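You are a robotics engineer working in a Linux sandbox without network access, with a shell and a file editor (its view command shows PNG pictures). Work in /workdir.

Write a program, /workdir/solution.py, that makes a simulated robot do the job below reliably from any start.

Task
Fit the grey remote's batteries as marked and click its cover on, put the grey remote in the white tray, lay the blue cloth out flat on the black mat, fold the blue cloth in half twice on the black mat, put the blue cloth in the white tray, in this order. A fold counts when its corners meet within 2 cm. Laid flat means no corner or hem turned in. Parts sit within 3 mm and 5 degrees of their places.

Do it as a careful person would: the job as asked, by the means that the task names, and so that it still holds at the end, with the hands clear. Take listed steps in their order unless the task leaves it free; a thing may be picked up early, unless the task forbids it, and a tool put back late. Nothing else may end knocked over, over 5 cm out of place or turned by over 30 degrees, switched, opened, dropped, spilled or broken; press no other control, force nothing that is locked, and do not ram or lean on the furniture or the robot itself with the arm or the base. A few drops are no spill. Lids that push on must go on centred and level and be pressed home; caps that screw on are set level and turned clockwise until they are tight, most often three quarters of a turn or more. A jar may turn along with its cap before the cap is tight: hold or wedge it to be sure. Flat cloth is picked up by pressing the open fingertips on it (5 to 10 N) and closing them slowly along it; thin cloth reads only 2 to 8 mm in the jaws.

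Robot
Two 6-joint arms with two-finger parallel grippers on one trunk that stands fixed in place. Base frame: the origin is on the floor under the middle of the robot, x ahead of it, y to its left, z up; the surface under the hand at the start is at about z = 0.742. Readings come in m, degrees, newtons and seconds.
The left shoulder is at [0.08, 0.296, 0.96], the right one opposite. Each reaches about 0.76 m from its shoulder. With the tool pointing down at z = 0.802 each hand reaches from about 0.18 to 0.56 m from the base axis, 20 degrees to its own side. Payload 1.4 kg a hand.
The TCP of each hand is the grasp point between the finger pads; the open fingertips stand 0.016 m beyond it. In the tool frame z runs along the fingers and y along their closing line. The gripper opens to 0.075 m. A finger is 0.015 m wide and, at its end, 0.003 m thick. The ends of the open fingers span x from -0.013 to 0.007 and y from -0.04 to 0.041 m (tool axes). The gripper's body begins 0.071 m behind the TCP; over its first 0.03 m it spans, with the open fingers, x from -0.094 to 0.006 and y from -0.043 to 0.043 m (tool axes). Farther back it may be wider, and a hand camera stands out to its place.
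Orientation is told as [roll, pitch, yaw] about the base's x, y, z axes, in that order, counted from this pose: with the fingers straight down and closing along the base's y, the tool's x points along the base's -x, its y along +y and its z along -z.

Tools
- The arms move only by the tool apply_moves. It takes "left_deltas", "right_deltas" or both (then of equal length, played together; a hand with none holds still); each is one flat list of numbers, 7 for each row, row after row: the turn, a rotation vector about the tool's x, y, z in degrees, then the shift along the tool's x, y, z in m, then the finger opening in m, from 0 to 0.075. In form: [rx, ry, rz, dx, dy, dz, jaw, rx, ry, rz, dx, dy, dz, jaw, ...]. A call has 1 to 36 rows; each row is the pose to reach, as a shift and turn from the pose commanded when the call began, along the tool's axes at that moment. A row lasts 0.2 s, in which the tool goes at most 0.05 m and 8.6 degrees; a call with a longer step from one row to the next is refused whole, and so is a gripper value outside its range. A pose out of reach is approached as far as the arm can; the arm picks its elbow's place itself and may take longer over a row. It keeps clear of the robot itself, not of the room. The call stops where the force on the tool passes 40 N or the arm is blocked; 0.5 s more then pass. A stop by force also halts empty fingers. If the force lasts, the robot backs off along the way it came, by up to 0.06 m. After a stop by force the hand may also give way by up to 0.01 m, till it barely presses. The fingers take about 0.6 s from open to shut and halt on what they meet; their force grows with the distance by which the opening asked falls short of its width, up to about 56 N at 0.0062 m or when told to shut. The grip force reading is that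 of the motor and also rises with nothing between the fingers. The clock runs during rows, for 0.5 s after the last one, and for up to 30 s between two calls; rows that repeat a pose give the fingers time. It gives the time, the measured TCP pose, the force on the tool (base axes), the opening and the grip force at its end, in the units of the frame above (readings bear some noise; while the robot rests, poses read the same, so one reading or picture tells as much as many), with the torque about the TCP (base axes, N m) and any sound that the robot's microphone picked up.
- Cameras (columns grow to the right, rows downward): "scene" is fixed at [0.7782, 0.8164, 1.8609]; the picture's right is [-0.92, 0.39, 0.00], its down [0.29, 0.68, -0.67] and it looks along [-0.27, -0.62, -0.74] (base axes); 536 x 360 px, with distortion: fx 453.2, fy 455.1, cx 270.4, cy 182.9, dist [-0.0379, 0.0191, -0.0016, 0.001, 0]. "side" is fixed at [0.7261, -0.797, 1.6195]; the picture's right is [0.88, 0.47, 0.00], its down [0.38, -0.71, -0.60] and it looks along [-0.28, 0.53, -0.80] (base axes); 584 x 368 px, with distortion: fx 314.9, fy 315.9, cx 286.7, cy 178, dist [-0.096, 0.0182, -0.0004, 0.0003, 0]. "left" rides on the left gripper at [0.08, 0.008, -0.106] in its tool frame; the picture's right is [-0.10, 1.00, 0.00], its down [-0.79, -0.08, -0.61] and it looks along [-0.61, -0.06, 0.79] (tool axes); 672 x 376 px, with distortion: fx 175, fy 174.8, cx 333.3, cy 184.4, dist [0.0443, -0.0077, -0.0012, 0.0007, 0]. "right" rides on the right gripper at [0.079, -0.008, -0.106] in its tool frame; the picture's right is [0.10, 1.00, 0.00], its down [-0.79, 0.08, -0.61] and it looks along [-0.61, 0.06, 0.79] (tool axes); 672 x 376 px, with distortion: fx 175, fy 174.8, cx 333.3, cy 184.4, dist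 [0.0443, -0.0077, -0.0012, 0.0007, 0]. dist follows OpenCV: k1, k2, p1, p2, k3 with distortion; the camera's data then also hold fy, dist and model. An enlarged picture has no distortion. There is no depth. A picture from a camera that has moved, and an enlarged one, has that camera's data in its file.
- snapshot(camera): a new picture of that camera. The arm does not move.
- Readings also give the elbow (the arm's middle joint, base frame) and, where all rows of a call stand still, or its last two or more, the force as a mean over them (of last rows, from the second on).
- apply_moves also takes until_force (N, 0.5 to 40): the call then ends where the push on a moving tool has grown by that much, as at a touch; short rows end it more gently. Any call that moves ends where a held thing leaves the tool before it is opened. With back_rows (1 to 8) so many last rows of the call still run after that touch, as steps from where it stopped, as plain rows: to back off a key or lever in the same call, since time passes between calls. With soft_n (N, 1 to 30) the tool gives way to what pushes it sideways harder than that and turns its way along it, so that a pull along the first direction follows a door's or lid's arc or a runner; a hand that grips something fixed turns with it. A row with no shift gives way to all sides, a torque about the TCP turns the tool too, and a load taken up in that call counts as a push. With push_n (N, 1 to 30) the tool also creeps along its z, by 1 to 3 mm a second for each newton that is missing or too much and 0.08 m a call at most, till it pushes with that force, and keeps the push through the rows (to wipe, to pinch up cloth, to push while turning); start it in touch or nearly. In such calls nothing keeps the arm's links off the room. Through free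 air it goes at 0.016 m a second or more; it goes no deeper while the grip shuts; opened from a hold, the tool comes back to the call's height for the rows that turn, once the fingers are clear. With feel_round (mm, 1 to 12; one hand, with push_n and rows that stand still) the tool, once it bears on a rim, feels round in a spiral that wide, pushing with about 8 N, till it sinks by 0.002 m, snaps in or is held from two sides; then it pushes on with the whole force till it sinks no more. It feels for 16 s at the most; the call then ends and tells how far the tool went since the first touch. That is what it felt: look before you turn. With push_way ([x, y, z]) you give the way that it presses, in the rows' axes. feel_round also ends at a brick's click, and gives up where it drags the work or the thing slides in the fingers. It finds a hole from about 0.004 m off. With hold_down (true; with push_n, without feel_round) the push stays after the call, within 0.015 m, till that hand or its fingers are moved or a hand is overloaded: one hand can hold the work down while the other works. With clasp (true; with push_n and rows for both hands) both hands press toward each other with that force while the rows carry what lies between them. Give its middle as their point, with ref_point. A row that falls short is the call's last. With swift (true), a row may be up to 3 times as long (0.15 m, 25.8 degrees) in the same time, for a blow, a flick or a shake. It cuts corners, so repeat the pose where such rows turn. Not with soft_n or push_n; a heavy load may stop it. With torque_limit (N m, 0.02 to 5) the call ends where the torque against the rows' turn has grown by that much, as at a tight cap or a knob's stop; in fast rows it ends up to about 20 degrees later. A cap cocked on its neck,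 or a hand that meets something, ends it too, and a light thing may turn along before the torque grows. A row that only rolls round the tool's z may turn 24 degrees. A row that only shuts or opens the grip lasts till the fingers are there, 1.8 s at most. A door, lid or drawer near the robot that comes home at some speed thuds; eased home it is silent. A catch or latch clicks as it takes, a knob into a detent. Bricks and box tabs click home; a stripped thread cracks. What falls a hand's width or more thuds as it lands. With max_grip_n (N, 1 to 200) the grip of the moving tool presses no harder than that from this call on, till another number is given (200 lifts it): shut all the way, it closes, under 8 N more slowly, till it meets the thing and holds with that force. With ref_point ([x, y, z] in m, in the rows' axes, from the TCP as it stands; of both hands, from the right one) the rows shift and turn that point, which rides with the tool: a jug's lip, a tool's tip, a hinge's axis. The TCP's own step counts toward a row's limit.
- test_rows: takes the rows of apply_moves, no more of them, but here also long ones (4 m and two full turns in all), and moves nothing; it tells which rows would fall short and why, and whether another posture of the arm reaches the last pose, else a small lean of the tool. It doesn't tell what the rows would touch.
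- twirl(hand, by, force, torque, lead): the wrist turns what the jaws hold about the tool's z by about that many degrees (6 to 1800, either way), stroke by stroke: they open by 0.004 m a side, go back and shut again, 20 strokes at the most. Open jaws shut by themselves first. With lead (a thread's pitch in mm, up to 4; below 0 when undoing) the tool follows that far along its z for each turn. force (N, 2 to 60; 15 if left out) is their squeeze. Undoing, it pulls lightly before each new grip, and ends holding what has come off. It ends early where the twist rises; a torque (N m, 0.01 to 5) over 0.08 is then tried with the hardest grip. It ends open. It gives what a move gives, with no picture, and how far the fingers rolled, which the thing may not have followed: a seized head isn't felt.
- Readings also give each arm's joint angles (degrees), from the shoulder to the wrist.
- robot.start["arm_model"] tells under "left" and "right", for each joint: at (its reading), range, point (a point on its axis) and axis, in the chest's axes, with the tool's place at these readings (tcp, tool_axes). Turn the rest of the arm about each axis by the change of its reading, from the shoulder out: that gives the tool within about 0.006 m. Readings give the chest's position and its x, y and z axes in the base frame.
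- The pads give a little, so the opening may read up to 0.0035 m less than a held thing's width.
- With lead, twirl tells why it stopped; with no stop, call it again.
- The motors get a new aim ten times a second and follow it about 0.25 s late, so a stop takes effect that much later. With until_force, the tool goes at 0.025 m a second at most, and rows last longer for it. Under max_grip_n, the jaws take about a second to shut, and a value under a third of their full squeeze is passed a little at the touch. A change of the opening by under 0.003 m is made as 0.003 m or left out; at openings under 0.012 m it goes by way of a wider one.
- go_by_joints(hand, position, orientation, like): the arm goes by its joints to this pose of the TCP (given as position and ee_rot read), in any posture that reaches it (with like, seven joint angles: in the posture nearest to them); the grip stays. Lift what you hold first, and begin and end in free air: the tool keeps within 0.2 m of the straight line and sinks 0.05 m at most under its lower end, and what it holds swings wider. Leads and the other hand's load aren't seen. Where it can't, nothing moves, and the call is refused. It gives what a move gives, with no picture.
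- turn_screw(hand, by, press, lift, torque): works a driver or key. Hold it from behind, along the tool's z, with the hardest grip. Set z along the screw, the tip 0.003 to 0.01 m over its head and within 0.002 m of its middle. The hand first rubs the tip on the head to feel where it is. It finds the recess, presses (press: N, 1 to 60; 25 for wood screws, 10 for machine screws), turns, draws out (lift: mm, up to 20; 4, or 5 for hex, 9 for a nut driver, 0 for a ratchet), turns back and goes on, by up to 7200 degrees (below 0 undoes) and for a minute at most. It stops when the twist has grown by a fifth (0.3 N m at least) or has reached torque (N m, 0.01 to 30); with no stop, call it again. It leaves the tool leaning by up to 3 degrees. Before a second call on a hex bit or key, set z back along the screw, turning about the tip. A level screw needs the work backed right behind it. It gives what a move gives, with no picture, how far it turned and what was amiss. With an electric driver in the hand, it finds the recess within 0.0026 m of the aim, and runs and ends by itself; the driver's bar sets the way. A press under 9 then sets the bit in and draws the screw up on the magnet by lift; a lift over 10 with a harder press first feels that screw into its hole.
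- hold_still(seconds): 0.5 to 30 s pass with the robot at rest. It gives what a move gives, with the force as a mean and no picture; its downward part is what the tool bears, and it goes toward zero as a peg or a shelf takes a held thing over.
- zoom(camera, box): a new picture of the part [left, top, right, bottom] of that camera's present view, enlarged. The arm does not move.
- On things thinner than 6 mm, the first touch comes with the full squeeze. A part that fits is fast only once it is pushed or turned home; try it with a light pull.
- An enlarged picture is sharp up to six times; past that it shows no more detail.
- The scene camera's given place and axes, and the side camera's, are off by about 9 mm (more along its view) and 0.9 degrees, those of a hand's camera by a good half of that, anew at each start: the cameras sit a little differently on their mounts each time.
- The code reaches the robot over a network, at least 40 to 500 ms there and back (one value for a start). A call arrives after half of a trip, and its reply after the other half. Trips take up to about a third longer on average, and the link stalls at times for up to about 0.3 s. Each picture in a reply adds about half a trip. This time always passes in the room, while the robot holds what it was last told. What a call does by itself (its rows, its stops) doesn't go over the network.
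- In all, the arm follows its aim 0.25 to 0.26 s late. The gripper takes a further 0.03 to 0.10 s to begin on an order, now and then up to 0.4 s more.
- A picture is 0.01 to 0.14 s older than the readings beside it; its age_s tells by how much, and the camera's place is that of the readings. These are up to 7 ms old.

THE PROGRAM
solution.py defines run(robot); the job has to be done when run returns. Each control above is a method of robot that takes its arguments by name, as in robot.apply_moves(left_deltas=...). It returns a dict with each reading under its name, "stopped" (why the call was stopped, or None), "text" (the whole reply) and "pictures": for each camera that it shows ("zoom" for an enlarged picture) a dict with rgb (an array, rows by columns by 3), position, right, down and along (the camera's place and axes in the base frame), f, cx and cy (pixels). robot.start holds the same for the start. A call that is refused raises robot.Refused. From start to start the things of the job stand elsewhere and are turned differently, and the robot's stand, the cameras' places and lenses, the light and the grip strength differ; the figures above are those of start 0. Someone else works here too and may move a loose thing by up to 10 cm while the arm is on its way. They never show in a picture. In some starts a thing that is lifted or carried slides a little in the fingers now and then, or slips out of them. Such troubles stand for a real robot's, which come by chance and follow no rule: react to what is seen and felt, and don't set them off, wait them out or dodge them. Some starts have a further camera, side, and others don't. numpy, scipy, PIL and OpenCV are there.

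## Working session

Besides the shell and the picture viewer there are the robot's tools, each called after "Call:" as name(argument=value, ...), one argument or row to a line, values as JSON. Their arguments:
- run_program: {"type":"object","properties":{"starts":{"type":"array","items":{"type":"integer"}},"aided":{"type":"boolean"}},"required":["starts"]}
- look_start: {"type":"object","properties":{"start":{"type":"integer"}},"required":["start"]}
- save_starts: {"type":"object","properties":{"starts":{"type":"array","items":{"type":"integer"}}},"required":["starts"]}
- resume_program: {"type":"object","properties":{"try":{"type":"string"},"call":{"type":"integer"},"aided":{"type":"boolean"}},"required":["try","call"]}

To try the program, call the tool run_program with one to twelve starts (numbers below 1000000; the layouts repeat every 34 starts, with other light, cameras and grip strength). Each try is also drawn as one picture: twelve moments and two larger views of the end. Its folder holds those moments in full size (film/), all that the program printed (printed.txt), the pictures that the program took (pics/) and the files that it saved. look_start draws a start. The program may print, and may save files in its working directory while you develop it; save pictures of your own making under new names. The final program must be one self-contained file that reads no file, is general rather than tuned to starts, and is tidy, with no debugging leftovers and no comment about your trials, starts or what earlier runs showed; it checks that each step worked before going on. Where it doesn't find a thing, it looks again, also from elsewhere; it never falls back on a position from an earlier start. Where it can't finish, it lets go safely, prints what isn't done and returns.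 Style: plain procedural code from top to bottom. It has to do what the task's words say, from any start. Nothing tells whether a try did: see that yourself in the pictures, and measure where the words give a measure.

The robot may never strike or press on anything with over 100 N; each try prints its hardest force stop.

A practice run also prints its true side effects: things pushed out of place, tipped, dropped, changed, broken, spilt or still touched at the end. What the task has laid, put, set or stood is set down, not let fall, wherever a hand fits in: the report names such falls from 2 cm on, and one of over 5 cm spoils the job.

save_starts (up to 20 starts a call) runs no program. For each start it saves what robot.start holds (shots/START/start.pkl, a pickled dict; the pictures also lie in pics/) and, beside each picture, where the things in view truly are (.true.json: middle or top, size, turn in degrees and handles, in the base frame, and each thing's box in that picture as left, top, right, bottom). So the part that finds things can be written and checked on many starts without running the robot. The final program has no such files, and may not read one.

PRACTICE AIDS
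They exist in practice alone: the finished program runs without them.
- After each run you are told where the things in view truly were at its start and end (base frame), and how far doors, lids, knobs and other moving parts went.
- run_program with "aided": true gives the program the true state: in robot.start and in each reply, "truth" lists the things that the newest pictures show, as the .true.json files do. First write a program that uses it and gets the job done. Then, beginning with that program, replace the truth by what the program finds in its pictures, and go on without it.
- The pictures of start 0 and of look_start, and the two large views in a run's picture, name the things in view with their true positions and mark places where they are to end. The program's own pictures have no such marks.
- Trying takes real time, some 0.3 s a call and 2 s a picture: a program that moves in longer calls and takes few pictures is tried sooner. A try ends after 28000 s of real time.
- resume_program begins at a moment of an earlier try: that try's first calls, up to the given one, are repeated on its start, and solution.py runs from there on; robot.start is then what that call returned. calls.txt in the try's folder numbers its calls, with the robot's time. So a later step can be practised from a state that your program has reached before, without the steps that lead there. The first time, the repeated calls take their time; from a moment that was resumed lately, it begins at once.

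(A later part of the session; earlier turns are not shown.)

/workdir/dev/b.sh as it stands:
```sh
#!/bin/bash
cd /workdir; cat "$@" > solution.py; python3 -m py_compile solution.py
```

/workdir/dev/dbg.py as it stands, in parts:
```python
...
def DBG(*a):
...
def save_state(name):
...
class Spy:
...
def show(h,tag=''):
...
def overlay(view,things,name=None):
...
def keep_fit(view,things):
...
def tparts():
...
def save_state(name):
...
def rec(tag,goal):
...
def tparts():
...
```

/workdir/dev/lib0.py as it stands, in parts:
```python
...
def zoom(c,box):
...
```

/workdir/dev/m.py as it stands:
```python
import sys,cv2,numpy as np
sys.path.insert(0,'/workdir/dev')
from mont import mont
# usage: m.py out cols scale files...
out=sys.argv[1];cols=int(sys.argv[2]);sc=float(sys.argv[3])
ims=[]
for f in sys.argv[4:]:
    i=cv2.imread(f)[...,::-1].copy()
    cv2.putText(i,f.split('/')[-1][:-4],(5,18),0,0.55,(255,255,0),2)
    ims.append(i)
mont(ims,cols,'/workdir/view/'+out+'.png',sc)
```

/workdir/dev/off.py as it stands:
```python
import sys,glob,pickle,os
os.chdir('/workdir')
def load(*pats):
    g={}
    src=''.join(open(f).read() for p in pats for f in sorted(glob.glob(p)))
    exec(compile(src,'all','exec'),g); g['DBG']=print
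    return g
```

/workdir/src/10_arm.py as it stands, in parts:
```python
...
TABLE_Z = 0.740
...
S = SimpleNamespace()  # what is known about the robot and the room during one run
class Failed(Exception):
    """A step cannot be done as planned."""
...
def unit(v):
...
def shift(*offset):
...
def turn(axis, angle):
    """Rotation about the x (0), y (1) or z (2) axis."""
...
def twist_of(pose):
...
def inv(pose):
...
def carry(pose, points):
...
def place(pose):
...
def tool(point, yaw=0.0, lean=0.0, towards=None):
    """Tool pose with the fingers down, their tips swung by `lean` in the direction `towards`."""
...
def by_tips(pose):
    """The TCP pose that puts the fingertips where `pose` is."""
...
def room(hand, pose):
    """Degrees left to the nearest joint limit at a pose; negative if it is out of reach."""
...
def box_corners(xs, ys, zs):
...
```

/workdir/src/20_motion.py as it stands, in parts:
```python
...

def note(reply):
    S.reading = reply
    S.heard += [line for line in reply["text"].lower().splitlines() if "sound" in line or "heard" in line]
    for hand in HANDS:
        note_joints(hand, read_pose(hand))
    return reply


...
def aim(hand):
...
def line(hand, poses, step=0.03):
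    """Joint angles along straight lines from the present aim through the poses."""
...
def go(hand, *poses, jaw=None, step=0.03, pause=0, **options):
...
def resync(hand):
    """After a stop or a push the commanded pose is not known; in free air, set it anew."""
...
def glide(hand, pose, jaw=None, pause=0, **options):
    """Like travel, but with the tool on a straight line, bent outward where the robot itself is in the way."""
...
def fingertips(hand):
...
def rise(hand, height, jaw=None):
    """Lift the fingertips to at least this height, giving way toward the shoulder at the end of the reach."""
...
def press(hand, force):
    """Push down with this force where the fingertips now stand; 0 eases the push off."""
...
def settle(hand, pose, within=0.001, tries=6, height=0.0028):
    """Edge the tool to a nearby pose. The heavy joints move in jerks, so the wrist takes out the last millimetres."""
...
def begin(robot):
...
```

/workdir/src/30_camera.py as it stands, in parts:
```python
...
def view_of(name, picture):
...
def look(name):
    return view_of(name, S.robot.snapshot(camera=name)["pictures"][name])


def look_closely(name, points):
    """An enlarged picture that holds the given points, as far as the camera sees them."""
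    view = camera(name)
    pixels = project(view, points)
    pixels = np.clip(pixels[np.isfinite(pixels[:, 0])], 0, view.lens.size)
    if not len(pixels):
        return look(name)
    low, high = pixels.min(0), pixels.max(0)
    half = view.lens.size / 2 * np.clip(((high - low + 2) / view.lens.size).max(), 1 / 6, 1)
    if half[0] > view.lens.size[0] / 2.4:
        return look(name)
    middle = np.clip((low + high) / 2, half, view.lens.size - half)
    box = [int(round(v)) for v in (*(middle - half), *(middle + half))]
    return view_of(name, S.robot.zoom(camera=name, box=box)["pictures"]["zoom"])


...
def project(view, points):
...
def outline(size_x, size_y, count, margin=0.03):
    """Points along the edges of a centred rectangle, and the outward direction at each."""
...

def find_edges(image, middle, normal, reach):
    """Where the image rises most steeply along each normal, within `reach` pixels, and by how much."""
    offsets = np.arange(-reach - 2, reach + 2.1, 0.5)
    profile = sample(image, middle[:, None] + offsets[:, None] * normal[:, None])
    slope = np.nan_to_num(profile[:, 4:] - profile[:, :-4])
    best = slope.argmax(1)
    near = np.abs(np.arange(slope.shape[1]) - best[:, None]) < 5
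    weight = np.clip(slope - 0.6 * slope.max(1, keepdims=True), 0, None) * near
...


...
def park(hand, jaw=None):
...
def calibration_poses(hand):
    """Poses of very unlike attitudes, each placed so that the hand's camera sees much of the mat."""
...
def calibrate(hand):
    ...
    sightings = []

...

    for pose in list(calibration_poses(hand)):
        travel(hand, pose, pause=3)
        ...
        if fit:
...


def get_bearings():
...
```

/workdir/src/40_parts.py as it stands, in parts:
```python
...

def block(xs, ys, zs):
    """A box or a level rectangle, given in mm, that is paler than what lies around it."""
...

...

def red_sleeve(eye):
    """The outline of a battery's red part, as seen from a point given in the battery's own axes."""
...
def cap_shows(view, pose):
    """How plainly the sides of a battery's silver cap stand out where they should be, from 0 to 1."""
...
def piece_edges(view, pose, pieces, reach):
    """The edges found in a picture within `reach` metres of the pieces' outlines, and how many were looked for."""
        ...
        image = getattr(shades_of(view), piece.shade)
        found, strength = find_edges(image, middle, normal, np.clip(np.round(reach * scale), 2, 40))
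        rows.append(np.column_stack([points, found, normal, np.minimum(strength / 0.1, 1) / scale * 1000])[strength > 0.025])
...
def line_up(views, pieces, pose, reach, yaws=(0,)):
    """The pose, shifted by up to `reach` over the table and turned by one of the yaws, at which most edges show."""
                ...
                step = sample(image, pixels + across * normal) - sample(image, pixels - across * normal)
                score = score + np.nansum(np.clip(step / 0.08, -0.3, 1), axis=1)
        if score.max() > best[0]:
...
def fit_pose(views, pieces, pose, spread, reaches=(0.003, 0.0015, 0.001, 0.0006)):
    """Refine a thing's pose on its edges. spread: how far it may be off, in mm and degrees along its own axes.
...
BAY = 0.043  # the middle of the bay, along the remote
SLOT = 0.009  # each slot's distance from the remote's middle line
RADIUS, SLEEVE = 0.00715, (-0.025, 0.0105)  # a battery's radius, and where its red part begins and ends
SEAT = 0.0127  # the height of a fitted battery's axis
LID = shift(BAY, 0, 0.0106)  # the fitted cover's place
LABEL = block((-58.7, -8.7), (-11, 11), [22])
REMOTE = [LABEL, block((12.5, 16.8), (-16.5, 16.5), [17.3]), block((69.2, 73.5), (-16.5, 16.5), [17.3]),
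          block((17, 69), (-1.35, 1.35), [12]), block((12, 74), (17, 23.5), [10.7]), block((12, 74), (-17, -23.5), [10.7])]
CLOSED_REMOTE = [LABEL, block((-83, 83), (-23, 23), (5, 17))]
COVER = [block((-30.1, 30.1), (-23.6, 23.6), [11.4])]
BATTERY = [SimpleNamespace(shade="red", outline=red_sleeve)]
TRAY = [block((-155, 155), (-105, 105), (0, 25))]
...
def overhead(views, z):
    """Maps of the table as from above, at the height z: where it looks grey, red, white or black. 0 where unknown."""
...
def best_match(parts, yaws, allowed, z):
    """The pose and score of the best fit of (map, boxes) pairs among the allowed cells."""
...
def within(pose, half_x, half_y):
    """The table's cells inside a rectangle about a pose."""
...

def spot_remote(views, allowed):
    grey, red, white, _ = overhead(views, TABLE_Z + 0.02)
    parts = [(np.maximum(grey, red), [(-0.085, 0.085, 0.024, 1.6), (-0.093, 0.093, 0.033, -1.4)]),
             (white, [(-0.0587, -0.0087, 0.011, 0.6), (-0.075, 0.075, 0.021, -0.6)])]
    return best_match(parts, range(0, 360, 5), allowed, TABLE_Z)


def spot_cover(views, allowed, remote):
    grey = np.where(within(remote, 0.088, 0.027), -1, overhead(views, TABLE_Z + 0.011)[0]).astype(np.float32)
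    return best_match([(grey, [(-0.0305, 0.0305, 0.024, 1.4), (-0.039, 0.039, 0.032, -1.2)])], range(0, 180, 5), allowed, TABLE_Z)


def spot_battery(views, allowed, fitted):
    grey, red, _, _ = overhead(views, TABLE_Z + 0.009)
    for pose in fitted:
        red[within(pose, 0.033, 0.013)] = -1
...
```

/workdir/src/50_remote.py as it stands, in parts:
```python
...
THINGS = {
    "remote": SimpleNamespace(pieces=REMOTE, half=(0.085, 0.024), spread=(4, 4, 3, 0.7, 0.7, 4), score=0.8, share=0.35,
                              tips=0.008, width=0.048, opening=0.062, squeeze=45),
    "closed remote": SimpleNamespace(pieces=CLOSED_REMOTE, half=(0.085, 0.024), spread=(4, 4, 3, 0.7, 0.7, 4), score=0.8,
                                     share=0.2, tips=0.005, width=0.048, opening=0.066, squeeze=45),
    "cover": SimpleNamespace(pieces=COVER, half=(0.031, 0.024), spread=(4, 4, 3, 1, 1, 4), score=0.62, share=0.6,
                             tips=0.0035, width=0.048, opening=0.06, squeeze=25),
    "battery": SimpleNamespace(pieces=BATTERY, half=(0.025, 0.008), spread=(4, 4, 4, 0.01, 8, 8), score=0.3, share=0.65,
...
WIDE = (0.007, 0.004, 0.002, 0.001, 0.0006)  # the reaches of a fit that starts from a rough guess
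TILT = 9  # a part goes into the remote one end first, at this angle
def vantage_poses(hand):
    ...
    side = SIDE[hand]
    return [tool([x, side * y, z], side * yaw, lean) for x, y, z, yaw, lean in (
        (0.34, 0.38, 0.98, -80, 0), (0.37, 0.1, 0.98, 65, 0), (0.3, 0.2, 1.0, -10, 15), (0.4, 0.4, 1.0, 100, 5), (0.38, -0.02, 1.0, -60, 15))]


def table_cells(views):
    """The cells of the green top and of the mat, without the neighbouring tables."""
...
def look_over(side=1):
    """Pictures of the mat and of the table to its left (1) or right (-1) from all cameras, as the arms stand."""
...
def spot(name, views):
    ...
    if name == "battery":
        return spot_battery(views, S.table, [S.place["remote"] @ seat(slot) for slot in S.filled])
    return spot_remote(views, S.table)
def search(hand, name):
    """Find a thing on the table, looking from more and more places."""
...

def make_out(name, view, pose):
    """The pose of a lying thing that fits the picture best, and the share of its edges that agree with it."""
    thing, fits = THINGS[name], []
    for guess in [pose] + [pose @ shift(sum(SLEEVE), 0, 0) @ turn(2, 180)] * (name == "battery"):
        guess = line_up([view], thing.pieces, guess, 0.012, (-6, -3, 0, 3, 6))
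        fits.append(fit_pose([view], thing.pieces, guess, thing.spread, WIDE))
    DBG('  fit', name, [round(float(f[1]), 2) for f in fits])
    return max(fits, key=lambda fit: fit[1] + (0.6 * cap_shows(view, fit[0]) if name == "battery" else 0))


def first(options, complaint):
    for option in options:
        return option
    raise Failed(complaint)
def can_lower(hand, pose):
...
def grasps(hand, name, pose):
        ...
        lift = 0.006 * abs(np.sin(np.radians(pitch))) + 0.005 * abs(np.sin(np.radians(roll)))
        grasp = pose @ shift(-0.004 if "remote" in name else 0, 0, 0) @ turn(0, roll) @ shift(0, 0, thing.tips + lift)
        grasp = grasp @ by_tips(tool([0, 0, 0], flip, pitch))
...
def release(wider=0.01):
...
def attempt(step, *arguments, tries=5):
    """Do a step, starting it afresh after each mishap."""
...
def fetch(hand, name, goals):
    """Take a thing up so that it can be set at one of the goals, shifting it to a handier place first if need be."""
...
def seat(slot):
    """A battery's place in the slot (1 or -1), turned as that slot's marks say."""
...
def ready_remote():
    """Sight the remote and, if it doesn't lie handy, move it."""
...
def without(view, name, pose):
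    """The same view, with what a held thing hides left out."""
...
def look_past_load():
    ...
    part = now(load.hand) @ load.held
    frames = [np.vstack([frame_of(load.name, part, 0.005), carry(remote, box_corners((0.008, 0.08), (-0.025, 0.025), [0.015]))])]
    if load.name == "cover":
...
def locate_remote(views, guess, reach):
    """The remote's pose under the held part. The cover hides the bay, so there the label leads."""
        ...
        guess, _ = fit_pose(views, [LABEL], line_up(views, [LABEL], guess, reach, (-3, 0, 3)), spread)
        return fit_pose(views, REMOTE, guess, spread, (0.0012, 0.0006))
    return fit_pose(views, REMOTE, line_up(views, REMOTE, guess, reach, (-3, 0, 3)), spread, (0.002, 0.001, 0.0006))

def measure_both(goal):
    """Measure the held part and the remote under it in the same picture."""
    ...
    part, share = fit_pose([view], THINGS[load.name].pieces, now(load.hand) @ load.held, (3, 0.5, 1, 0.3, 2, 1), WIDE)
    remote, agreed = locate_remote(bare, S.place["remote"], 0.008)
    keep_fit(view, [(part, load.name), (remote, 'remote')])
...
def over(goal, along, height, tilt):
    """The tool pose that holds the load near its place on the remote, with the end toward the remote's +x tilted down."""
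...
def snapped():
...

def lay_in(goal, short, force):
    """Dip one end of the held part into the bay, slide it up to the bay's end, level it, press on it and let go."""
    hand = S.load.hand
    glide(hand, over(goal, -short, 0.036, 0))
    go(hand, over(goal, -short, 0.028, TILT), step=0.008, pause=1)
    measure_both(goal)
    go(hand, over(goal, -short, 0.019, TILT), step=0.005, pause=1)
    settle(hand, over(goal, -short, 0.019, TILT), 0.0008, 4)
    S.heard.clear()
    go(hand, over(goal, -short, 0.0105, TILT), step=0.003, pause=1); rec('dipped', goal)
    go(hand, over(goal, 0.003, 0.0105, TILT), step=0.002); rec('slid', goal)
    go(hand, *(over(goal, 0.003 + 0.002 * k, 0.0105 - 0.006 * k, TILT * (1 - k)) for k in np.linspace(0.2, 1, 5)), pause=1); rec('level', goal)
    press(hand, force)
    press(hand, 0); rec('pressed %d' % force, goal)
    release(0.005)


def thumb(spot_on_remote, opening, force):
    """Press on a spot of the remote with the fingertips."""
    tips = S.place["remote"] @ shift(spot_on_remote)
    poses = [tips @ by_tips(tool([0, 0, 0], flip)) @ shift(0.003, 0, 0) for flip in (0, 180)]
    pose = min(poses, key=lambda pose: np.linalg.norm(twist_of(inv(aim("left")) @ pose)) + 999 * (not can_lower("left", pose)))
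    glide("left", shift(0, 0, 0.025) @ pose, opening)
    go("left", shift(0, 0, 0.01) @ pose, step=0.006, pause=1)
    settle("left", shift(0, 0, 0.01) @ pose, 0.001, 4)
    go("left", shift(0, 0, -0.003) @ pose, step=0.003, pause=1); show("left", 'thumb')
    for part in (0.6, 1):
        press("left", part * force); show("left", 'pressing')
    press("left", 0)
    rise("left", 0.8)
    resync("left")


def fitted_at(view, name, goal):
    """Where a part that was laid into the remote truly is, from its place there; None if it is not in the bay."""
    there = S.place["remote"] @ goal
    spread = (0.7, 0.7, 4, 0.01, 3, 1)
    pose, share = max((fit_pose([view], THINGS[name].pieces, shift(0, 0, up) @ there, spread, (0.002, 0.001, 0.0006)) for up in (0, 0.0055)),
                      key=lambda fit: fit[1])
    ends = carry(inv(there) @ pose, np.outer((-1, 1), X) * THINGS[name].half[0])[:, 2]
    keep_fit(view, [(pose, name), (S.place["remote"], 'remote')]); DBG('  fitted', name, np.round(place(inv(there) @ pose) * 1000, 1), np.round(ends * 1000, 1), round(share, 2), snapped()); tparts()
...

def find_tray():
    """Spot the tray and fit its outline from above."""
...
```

View /workdir/view/a.png

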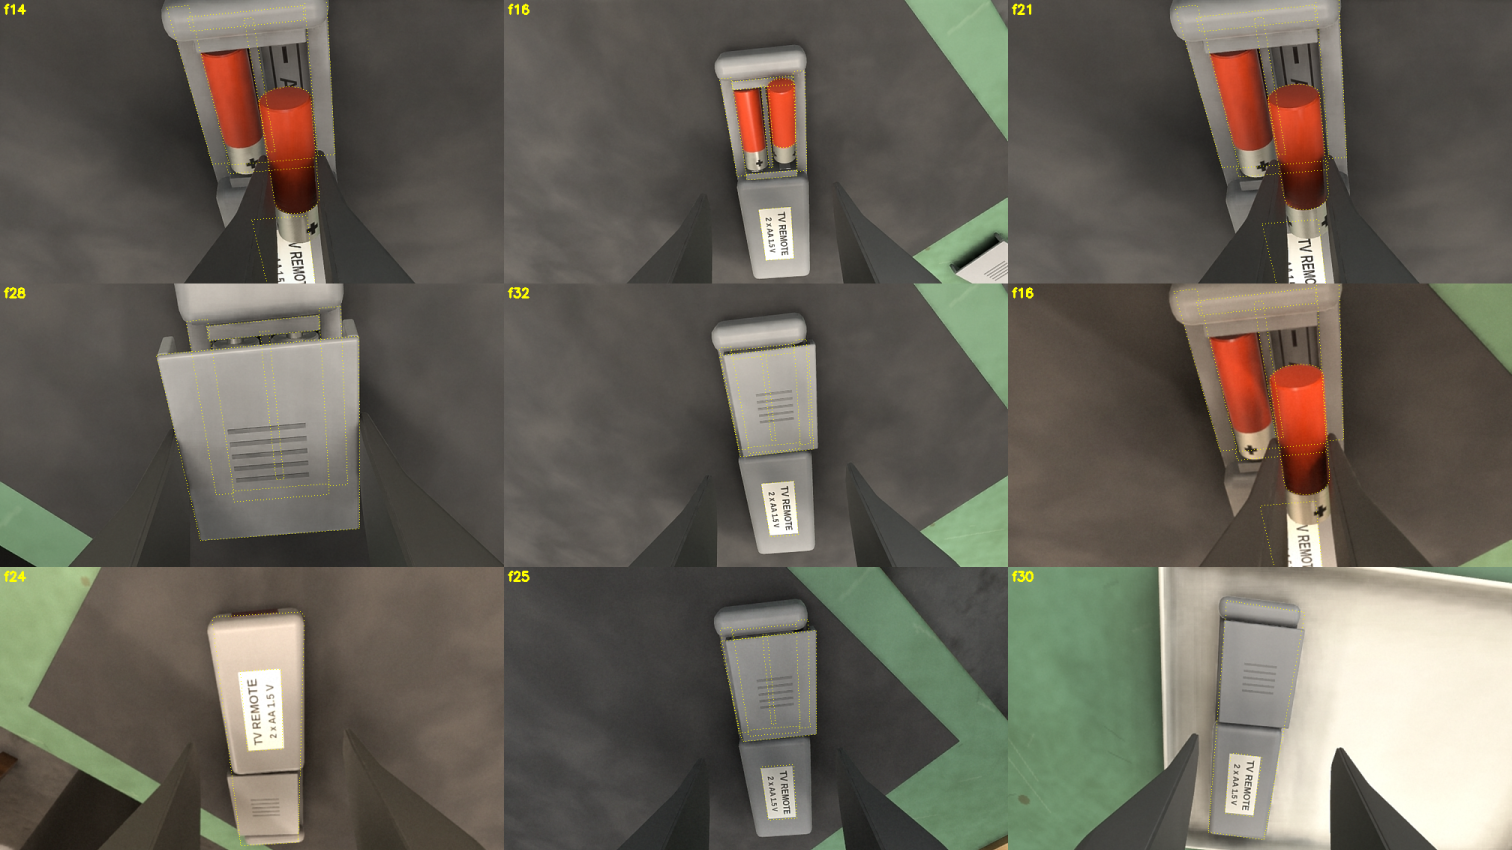

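```bash
cd /workdir; python3 - <<'E'
p='src/40_parts.py';s=open(p).read()
a=s.index("def block(");b=s.index("def red_sleeve")
s=s[:a]+'''def block(xs, ys, zs, rounding=0, any_ground=False):
    """A box or a level rectangle, given in mm, that is paler than the ground around it unless any ground will do."""
    corners = box_corners(xs, ys, zs)
    if rounding:
        outward = np.sign(corners - corners.mean(0))[:, None]
        bulge = unit(box_corners(*[(0, 0.4, 1)] * 3)[1:])
        corners = (corners[:, None] + rounding * outward * (bulge - 1)).reshape(-1, 3)
    corners = corners / 1000

    def outline_from(eye):
        flat = (corners[:, :2] - eye[:2]) / (eye[2] - corners[:, 2:])
        return corners[cv2.convexHull(flat.astype(np.float32), returnPoints=False)[:, 0]]

    return SimpleNamespace(shade="pale", outline=outline_from, any_ground=any_ground)


'''+s[b:]
s=s.replace('SimpleNamespace(shade="red", outline=red_sleeve)','SimpleNamespace(shade="red", outline=red_sleeve, any_ground=False)')
s=s.replace("np.clip(np.round(reach * scale), 2, 40))","np.clip(np.round(reach * scale), 2, 40), piece.any_ground)")
s=s.replace("np.nansum(np.clip(step / 0.08, -0.3, 1), axis=1)","np.nansum(np.clip((np.abs(step) if piece.any_ground else step) / 0.08, -0.3, 1), axis=1)")
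open(p,'w').write(s)
p='src/30_camera.py';s=open(p).read()
s=s.replace('''def find_edges(image, middle, normal, reach):
    """Where the image rises most steeply along each normal, within `reach` pixels, and by how much."""''','''def find_edges(image, middle, normal, reach, or_falls=False):
    """Where the image rises most steeply along each normal, within `reach` pixels, and by how much."""''')
s=s.replace("    best = slope.argmax(1)\n","    slope = np.abs(slope) if or_falls else slope\n    best = slope.argmax(1)\n")
s=s.replace("    for pose in list(calibration_poses(hand)):","    for pose in calibration_poses(hand):")
s=s.replace('''    return view_of(name, S.robot.snapshot(camera=name)["pictures"][name])''','''    return view_of(name, listen(S.robot.snapshot(camera=name))["pictures"][name])''')
s=s.replace('''view_of(name, S.robot.zoom(camera=name, box=box)["pictures"]["zoom"])''','''view_of(name, listen(S.robot.zoom(camera=name, box=box))["pictures"]["zoom"])''')
open(p,'w').write(s)
p='src/20_motion.py';s=open(p).read()
s=s.replace('''def note(reply):
    S.reading = reply
    S.heard += [line for line in reply["text"].lower().splitlines() if "sound" in line or "heard" in line]
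''','''def listen(reply):
    S.heard += [line for line in reply["text"].lower().splitlines() if line.startswith("heard")]
    return reply


def note(reply):
    S.reading = listen(reply)
''')
open(p,'w').write(s)
E
cat > /tmp/t.py <<'E'
import sys;sys.path.insert(0,'dev')
from off import *
g=load('src/[1-5]*.py','dev/dbg.py');globals().update(g)
D=[]
for R in sorted(glob.glob('runs/047_start[1345]/'))+sorted(glob.glob('runs/046_start*/')):
  S.__dict__.update(pickle.load(open(R+'cal.pkl','rb')));n=0
  for f in sorted(glob.glob(R+'f*.view'))[:10]:
    v,th=pickle.load(open(f,'rb'))
    if len(th)==1 and th[0][1]=='remote':
        n+=1
        if n in(1,4):
            p,sh=fit_pose([v],REMOTE,th[0][0],(2,2,2,.7,.7,2));D.append((v,p))
def misses(x):
    out=[]
    pcs=[block((x[0],x[1]),(-x[4],x[4]),(0,22),x[5]),block((x[2],x[3]),(-x[4],x[4]),(0,22),x[5])]
    for (v,p),E in zip(D,EE):
        for pc,(found,normal,sc) in zip(pcs,E):
            c=project(v,carry(p,pc.outline(carry(inv(p),place(v.pose))))).astype(np.float32)
            out+=[cv2.pointPolygonTest(c,tuple(map(float,q)),True)*s for q,s in zip(found,sc)]
    return np.array(out)
x=np.array([-84,12.5,73.5,86,24,4.])
for it in range(2):
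    pcs=[block((x[0],x[1]),(-x[4],x[4]),(0,22),x[5]),block((x[2],x[3]),(-x[4],x[4]),(0,22),x[5])]
    EE=[]
    for v,p in D:
        E=[]
        for pc in pcs:
            (pt,fo,no),w,_=piece_edges(v,p,[pc],.002);E.append((fo[::2],no[::2],w[::2]))
        EE.append(E)
    r=least_squares(misses,x,loss='cauchy',f_scale=.3,diff_step=1e-2);x=r.x;print(x,np.median(np.abs(r.fun)))
for k,(v,p) in enumerate(D[:6]): overlay(v,[(p,pcs+[LABEL])],'view/x%d'%k)
E
OMP_NUM_THREADS=1 python3 /tmp/t.py; python3 dev/m.py a 3 0.8 view/x[0-5].png
```

```text
[-83.5305  12.3545  74.3618  85.9789  23.9481   5.3   ] 0.13184718500041528
[-83.485   12.1397  74.4019  85.9871  23.9517   5.3514] 0.15010318375069956
```

View /workdir/view/a.png

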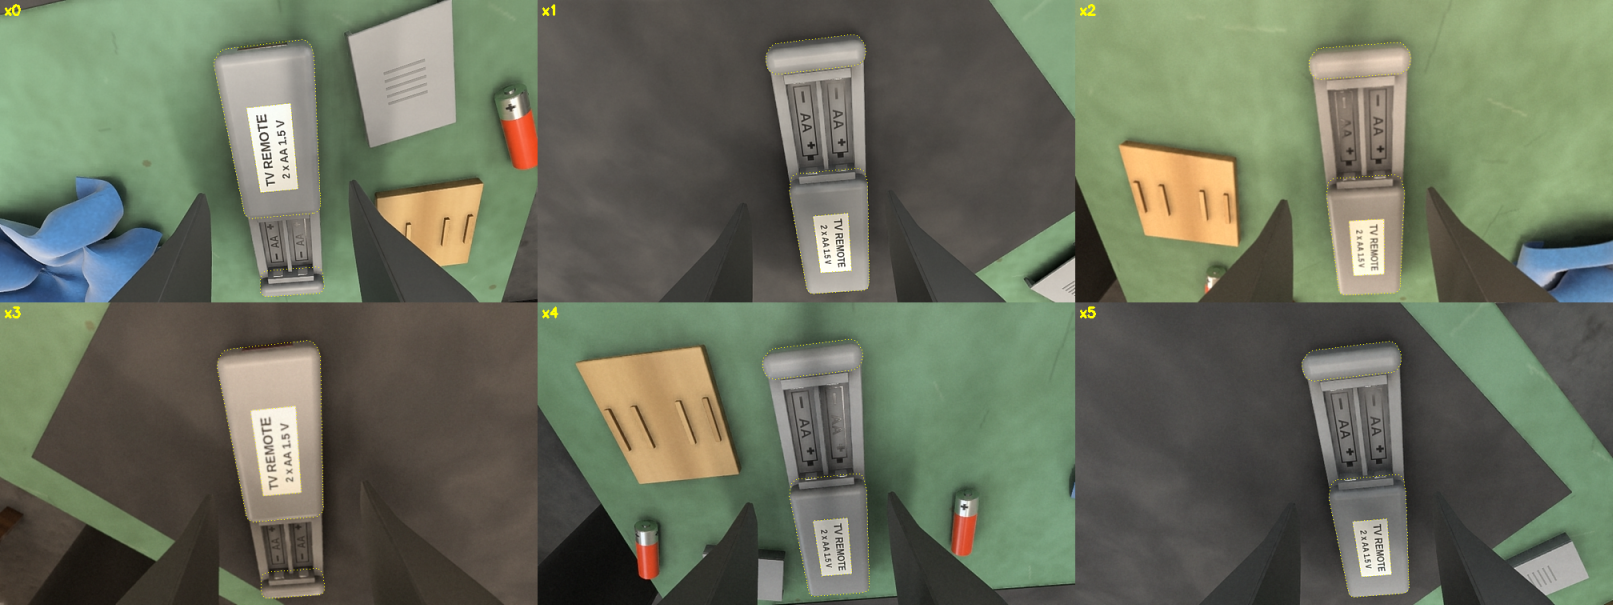

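```bash
cd /workdir; python3 - <<'E'
p='src/40_parts.py';s=open(p).read()
a=s.index("REMOTE = [LABEL");b=s.index("COVER = [")
s=s[:a]+'''BODY = ((-83.6, 12.2), (74.3, 86))  # the rounded ends before and behind the bay
REMOTE = [LABEL, block((12.5, 16.8), (-16.5, 16.5), [17.3]), block((69.2, 73.5), (-16.5, 16.5), [17.3]),
          block((17, 69), (-1.35, 1.35), [12]), block((12, 74), (17, 23.5), [10.7]), block((12, 74), (-17, -23.5), [10.7]),
          *(block(xs, (-24, 24), (0, 22), 5.3) for xs in BODY)]
CLOSED_REMOTE = [LABEL, *(block(xs, (-24, 24), (0, 22), 5.3, any_ground=True) for xs in BODY)]
'''+s[b:]
open(p,'w').write(s)
E
cat > /tmp/t.py <<'E'
import sys;sys.path.insert(0,'dev')
from off import *
g=load('src/[1-5]*.py','dev/dbg.py');globals().update(g)
rng=np.random.default_rng(0)
for R in sorted(glob.glob('runs/047_start[1345]/')):
  S.__dict__.update(pickle.load(open(R+'cal.pkl','rb')));last=None;prev=None
  for f in sorted(glob.glob(R+'f*.view')):
    v,th=pickle.load(open(f,'rb'));names=[n for _,n in th]
    if names==['remote']: last=th[0][0]
    if names==['battery','remote'] and prev==['battery']:
        S.load=SimpleNamespace(name='battery');b=[without(v,'battery',th[0][0])]
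        o=[]
        for dx in(0,-3,3):
            p,sh=locate_remote(b,last@shift(dx/1000,0,0),.006);o.append((np.round(place(inv(last)@p)*1000,1).tolist(),round(float(sh),2)))
        print(f[-15:],o)
    if names==['closed remote']:
        p,sh=make_out('closed remote',v,th[0][0]);c,s2=fit_pose([v],COVER,line_up([v],COVER,p@LID,.005),(1,3,3,2,3,2),(.002,.001,.0006))
        print(f[-15:],'closed',np.round(place(p),4),round(sh,2),'cover',np.round(place(inv(p@LID)@c)*1000,1),np.round(twist_of(inv(p@LID)@c),1),round(s2,2))
    prev=names
E
OMP_NUM_THREADS=1 python3 /tmp/t.py | grep -v ' fit '
```

```text
start1/f07.view [([1.5, -0.8, -0.7], 0.6), ([1.5, -0.8, -0.8], 0.61), ([1.5, -0.8, -0.8], 0.61)]
start1/f14.view [([0.1, -0.5, -0.3], 0.53), ([0.1, -0.5, -0.3], 0.53), ([0.1, -0.5, -0.3], 0.53)]
start1/f21.view [([0.5, -0.5, 0.2], 0.58), ([0.5, -0.5, 0.2], 0.58), ([0.5, -0.5, 0.2], 0.6)]
start1/f29.view closed [0.355  0.0155 0.7386] 0.45 cover [ 3.  -4.6  3. ] [ 2.2 -0.4 -0.3] 0.93
start1/f31.view closed [0.3543 0.0159 0.7379] 0.4 cover [ 3.3 -3.8  3.4] [ 3.2 -0.6 -0.1] 0.96
start1/f34.view closed [0.3538 0.0149 0.7384] 0.36 cover [ 3.4 -4.4  3.6] [ 2.3 -0.8 -0.3] 0.96
start1/f35.view closed [0.3495 0.0144 0.7432] 0.66 cover [ 0.1 -4.  -1.9] [ 2.3  0.6 -0.1] 0.95
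start1/f36.view closed [ 0.3896 -0.4801  0.7787] 0.56 cover [-0.2 -2.7 -2.3] [2.5 1.  0.1] 0.7
start1/f37.view closed [ 0.3886 -0.4795  0.747 ] 0.56 cover [ 0.1 -3.  -5.6] [ 1.9  3.  -0.3] 0.96
start3/f09.view [([1.0, -1.3, -1.6], 0.64), ([1.0, -1.3, -1.6], 0.64), ([1.0, -1.3, -1.6], 0.64)]
start3/f16.view [([0.6, -2.1, -1.5], 0.45), ([0.6, -2.1, -1.5], 0.45), ([0.6, -2.1, -1.5], 0.45)]
start3/f24.view closed [0.3698 0.0114 0.7442] 0.73 cover [-0.2 -3.9 -1.5] [2.3 0.1 0.2] 0.97
start3/f25.view closed [0.3704 0.0132 0.7436] 0.81 cover [-0.1 -3.9 -1.6] [2.3 0.  0.2] 0.88
start3/f26.view closed [0.3702 0.0129 0.7436] 0.74 cover [-0.1 -3.9 -1.6] [2.4 0.1 0.1] 0.93
start4/f07.view [([1.4, -0.3, -1.0], 0.67), ([1.4, -0.3, -1.0], 0.67), ([1.4, -0.3, -1.0], 0.67)]
start4/f14.view [([-0.4, -1.1, -1.0], 0.68), ([-0.4, -1.1, -1.0], 0.68), ([-0.4, -1.1, -1.0], 0.68)]
start4/f22.view closed [0.3644 0.0126 0.7414] 0.45 cover [ 2.2 -4.1  0.6] [ 2.5  0.5 -0.2] 0.93
start4/f24.view closed [0.3645 0.0127 0.7389] 0.47 cover [ 2.8 -4.7  2.5] [ 2.1 -0.3 -0.3] 0.94
start4/f27.view closed [0.3591 0.0123 0.7422] 0.61 cover [ 5.9 -1.8  2.2] [ 1.6 -1.6  0.8] 0.73
start4/f28.view closed [0.3612 0.0125 0.7453] 0.68 cover [ 0.1 -3.9 -1.8] [ 3.5 -0.1  0. ] 0.93
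start4/f29.view closed [ 0.5853 -0.4532  0.7703] 0.49 cover [ 0.1 -4.  -1.8] [ 2.8  0.7 -0.1] 0.66
start4/f30.view closed [ 0.5914 -0.4558  0.7453] 0.66 cover [ 1.  -3.3  0.2] [3.3 0.6 0.1] 0.67
start5/f07.view [([1.0, -0.4, -0.6], 0.54), ([1.0, -0.4, -0.6], 0.54), ([1.0, -0.4, -0.6], 0.54)]
start5/f18.view [([0.2, 1.1, -0.5], 0.57), ([0.2, 1.1, -0.5], 0.57), ([0.2, 1.1, -0.5], 0.57)]
start5/f29.view [([0.5, -1.1, -0.9], 0.52), ([0.5, -1.1, -1.0], 0.53), ([0.5, -1.1, -1.0], 0.53)]
start5/f34.view [([1.7, -0.3, -0.5], 0.55), ([1.7, -0.3, -0.5], 0.56), ([1.7, -0.3, -0.5], 0.56)]
start5/f41.view [([-1.1, -0.5, -0.7], 0.54), ([-1.1, -0.5, -0.7], 0.54), ([-1.1, -0.5, -0.7], 0.54)]
start5/f49.view closed [0.3511 0.0221 0.7431] 0.77 cover [ 2.1 -3.4  3.8] [ 0.7 -5.3  0.6] 0.68
start5/f51.view closed [0.3512 0.0231 0.7424] 0.66 cover [ 3.6 -3.7  2. ] [ 0.8 -3.3  0.6] 0.69
start5/f54.view closed [0.3525 0.0239 0.7402] 0.4 cover [ 2.5 -4.1  1. ] [ 2.3  0.3 -0.1] 0.9
start5/f55.view closed [0.3498 0.0235 0.7438] 0.68 cover [-0.3 -4.  -1.9] [ 2.3  0.3 -0.1] 0.94
start5/f56.view closed [ 0.3822 -0.4589  0.7776] 0.54 cover [ 0.3 -3.1 -0.6] [ 2.9 -2.  -0.6] 0.62
start5/f57.view closed [ 0.3818 -0.4573  0.7472] 0.5 cover [ 0.  -3.  -5.8] [ 2.2  3.1 -0.5] 0.97
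```

```bash
cd /workdir; python3 - <<'E'
p='src/40_parts.py';s=open(p).read()
a=s.index("BODY = (");b=s.index("COVER = [")
s=s[:a]+'''ENDS = ((-83.6, 12.2), (74.3, 86))  # the rounded body before and behind the bay
REMOTE = [LABEL, *(block(xs, (-24, 24), (0, 22), 5.3, any_ground=True) for xs in ENDS)]
OPEN_REMOTE = [LABEL, *(block(xs, (-24, 24), (0, 22), 5.3) for xs in ENDS),
               block((12.5, 16.8), (-16.5, 16.5), [17.3]), block((69.2, 73.5), (-16.5, 16.5), [17.3]),
               block((17, 69), (-1.35, 1.35), [12]), block((12, 74), (17, 23.5), [10.7]), block((12, 74), (-17, -23.5), [10.7])]
'''+s[b:]
a=s.index("def spot_remote");b=s.index("def spot_battery")
s=s[:a]+'''def spot_remote(views, allowed):
    """The remote shows grey on the table and the mat, and dull in the white tray."""
    grey, red, white, _ = overhead(views, TABLE_Z + 0.02)
    label = (white, [(-0.0587, -0.0087, 0.011, 0.6), (-0.075, 0.075, 0.021, -0.6)])
    return max((best_match([(body, [(-0.085, 0.085, 0.024, 1.6), (-0.093, 0.093, 0.033, -1.4)]), label], range(0, 360, 5), allowed, TABLE_Z)
                for body in (np.maximum(grey, red), -white)), key=lambda match: match[1])


def spot_cover(views, allowed, remote):
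    body = within(remote, 0.088, 0.027) & ~within(remote @ LID, 0.031, 0.03)
    grey = np.where(body, -1, overhead(views, TABLE_Z + 0.011)[0]).astype(np.float32)
    return best_match([(grey, [(-0.0305, 0.0305, 0.024, 1.4), (-0.039, 0.039, 0.032, -1.2)])], range(0, 180, 5), allowed, TABLE_Z)


'''+s[b:]
open(p,'w').write(s)

p='src/50_remote.py';s=open(p).read()
a=s.index('    "remote": Simple');b=s.index('    "cover": Simple')
s=s[:a]+'''    "remote": SimpleNamespace(pieces=REMOTE, half=(0.085, 0.024), spread=(4, 4, 3, 0.7, 0.7, 4), score=0.85, share=0.4,
                              tips=0.006, width=0.048, opening=0.064, squeeze=45),
'''+s[b:]
s=s.replace("opening=0.06, squeeze=25","opening=0.06, squeeze=35")
s=s.replace('''    return [tool([x, side * y, z], side * yaw, lean) for x, y, z, yaw, lean in (
        (0.34, 0.38, 0.98, -80, 0), (0.37, 0.1, 0.98, 65, 0), (0.3, 0.2, 1.0, -10, 15), (0.4, 0.4, 1.0, 100, 5), (0.38, -0.02, 1.0, -60, 15))]
''','''    poses = [tool([x, side * y, z], side * yaw, lean) for x, y, z, yaw, lean in (
        (0.34, 0.38, 0.98, -80, 0), (0.37, 0.1, 0.98, 65, 0), (0.3, 0.2, 1.0, -10, 15), (0.4, 0.4, 0.98, 100, 5), (0.38, 0.02, 0.96, -60, 15))]
    return [pose for pose in poses if room(hand, pose) > 1]
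''')
a=s.index("def make_out");b=s.index("def first(")
s=s[:a]+'''def make_out(name, view, pose):
    """The pose of a lying thing that fits the picture best, and the share of its edges that agree with it."""
    thing, fits = THINGS[name], []
    for guess in [pose] + [pose @ shift(sum(SLEEVE), 0, 0) @ turn(2, 180)] * (name == "battery"):
        guess = line_up([view], thing.pieces, guess, 0.012, (-6, -3, 0, 3, 6))
        fits.append(fit_pose([view], thing.pieces, guess, thing.spread, WIDE))
    if name == "remote":
        fits.append(fit_pose([view], thing.pieces, fit_pose([view], [LABEL], guess, thing.spread, WIDE)[0], thing.spread, WIDE[2:]))
    DBG('  fit', name, [round(float(f[1]), 2) for f in fits])
    return max(fits, key=lambda fit: fit[1] + (0.6 * cap_shows(view, fit[0]) if name == "battery" else 0))


'''+s[b:]
s=s.replace('if "remote" in name','if name == "remote"')
s=s.replace("box_corners((0.008, 0.08), (-0.025, 0.025), [0.015])","box_corners((0.005, 0.09), (-0.025, 0.025), [0.015])")
s=s.replace('''        return fit_pose(views, REMOTE, guess, spread, (0.0012, 0.0006))
    return fit_pose(views, REMOTE, line_up(views, REMOTE, guess, reach, (-3, 0, 3)), spread, (0.002, 0.001, 0.0006))''','''        return fit_pose(views, OPEN_REMOTE, guess, spread, (0.0012, 0.0006))
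    return fit_pose(views, OPEN_REMOTE, line_up(views, OPEN_REMOTE, guess, reach, (-3, 0, 3)), spread, (0.002, 0.001, 0.0006))''')
s=s.replace('''locate_remote(bare, S.place["remote"], 0.008)''','''locate_remote(bare, S.place["remote"], 0.006)''')
a=s.index("def lay_in");b=s.index("def find_tray")
s=s[:a]+'''def lay_in(goal, short, force):
    """Dip one end of the held part into the bay, slide it up to the bay's end, level it, press on it and let go."""
    hand = S.load.hand
    glide(hand, over(goal, -short, 0.036, 0))
    go(hand, over(goal, -short, 0.028, TILT), step=0.008, pause=1)
    measure_both(goal)
    go(hand, over(goal, -short, 0.019, TILT), step=0.005, pause=1)
    settle(hand, over(goal, -short, 0.019, TILT), 0.0008, 4)
    S.heard.clear()
    go(hand, over(goal, -short, 0.0105, TILT), step=0.003, pause=1); rec('dipped', goal)
    go(hand, over(goal, 0.003, 0.0105, TILT), step=0.002); rec('slid', goal)
    go(hand, *(over(goal, 0.003 + 0.002 * k, 0.0105 - 0.006 * k, TILT * (1 - k)) for k in np.linspace(0.2, 1, 5))); rec('level', goal)
    go(hand, over(goal, 0.003, -0.003, 0), step=0.002, pause=1); rec('down', goal)
    press(hand, force)
    press(hand, 0); rec('pressed %d' % force, goal)
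    release(0.005)


def thumb(point, opening, force):
    """Press on a point of the remote with the fingertips."""
    poses = [S.place["remote"] @ shift(point) @ by_tips(tool([0, 0, 0], flip)) @ shift(0.003, 0, 0) for flip in (0, 180)]
    pose = min(poses, key=lambda pose: np.linalg.norm(twist_of(inv(aim("left")) @ pose)) + 999 * (not can_lower("left", pose)))
    glide("left", shift(0, 0, 0.03) @ pose, opening)
    go("left", shift(0, 0, 0.012) @ pose, step=0.006, pause=1)
    settle("left", shift(0, 0, 0.012) @ pose, 0.001, 4)
    go("left", shift(0, 0, -0.004) @ pose, step=0.003, pause=1); show("left", 'thumb')
    press("left", force); show("left", 'pressing')
    press("left", 0)
    rise("left", 0.8)
    resync("left")


def laid_at(view, name, goal):
    """The pose of a part that was laid into the remote, or None, and how far its ends are from their places, in mm."""
    there, pieces = S.place["remote"] @ goal, THINGS[name].pieces
    spread = (1, 1, 4, 0.01, 3, 2) if name == "battery" else (2, 3, 3, 2, 3, 2)
    guesses = [line_up([view], pieces, shift(0, 0, up) @ there, 0.004) for up in (0, 0.006)]
    pose, share = max((fit_pose([view], pieces, guess, spread, WIDE[2:]) for guess in guesses), key=lambda fit: fit[1])
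    ends = np.outer((-1, 1), X) * THINGS[name].half[0]
    off = 1000 * np.abs(carry(inv(there) @ pose, ends) - ends).max(0)
    keep_fit(view, [(pose, name), (S.place["remote"], 'remote')]); DBG('  fitted', name, np.round(place(inv(there) @ pose) * 1000, 1), np.round(off, 1), round(share, 2), snapped()); tparts()
    return pose if share > 0.3 else None, off


def fit_part(name, slot):
    """Lay a battery into its slot (1 or -1) or the cover on the bay (0), and press it till it has clicked home."""
    goals, short, force, top, opening = (([seat(slot)], 0.0035, 8, SEAT + RADIUS, 0.005) if slot else
                                         ([LID, LID @ turn(2, 180)], 0.006, 18, 0.022, 0.025))
    if S.place.get("remote") is None:
        ready_remote()
    if slot not in S.filled:
        goal = fetch("left", name, [S.place["remote"] @ goal for goal in goals])
        lay_in(inv(S.place["remote"]) @ goal, short, force)
        S.filled.append(slot)
    for presses in range(4):
        pose, off = laid_at(ready_remote(), name, goals[0])
        if pose is not None and presses and (off.max() < 5 and off[1] < 2.5 if snapped() else presses == 3 and off.max() < 1.5):
            return
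        if presses == 3 or not snapped() and (pose is None or off[1] > 3 or off[2] > 12 - 4 * min(presses, 1)):
            break
        thumb([BAY, slot * SLOT, top], opening, 20 + 2 * presses)
    if not snapped():
        S.filled.remove(slot)
        S.place[name] = pose
    raise Failed(f"the {name} is not home")


'''+s[b:]
s=s.replace('"closed remote"','"remote"')
s=s.replace("for slot in S.filled])","for slot in S.filled if slot])")
open(p,'w').write(s)
E
cat > dev/e9.py <<'E'


@guard
def run(robot):
    st=int(os.getcwd().split('start')[-1])
    begin(Spy(robot));get_bearings();save_state('cal')
    S.place={};S.filled=[];S.load=None;S.table=table_cells(look_over())
    attempt(read_slots)
    for slot in(1,-1): attempt(fit_part,'battery',slot)
    save_state('two')
    attempt(fit_part,'cover',0);save_state('closed')
    attempt(stow_remote);park('right');save_state('stowed')
    search('right','remote')
E
dev/b.sh src/[1-5]*.py dev/dbg.py dev/e9.py
```

```text
(no output)
```

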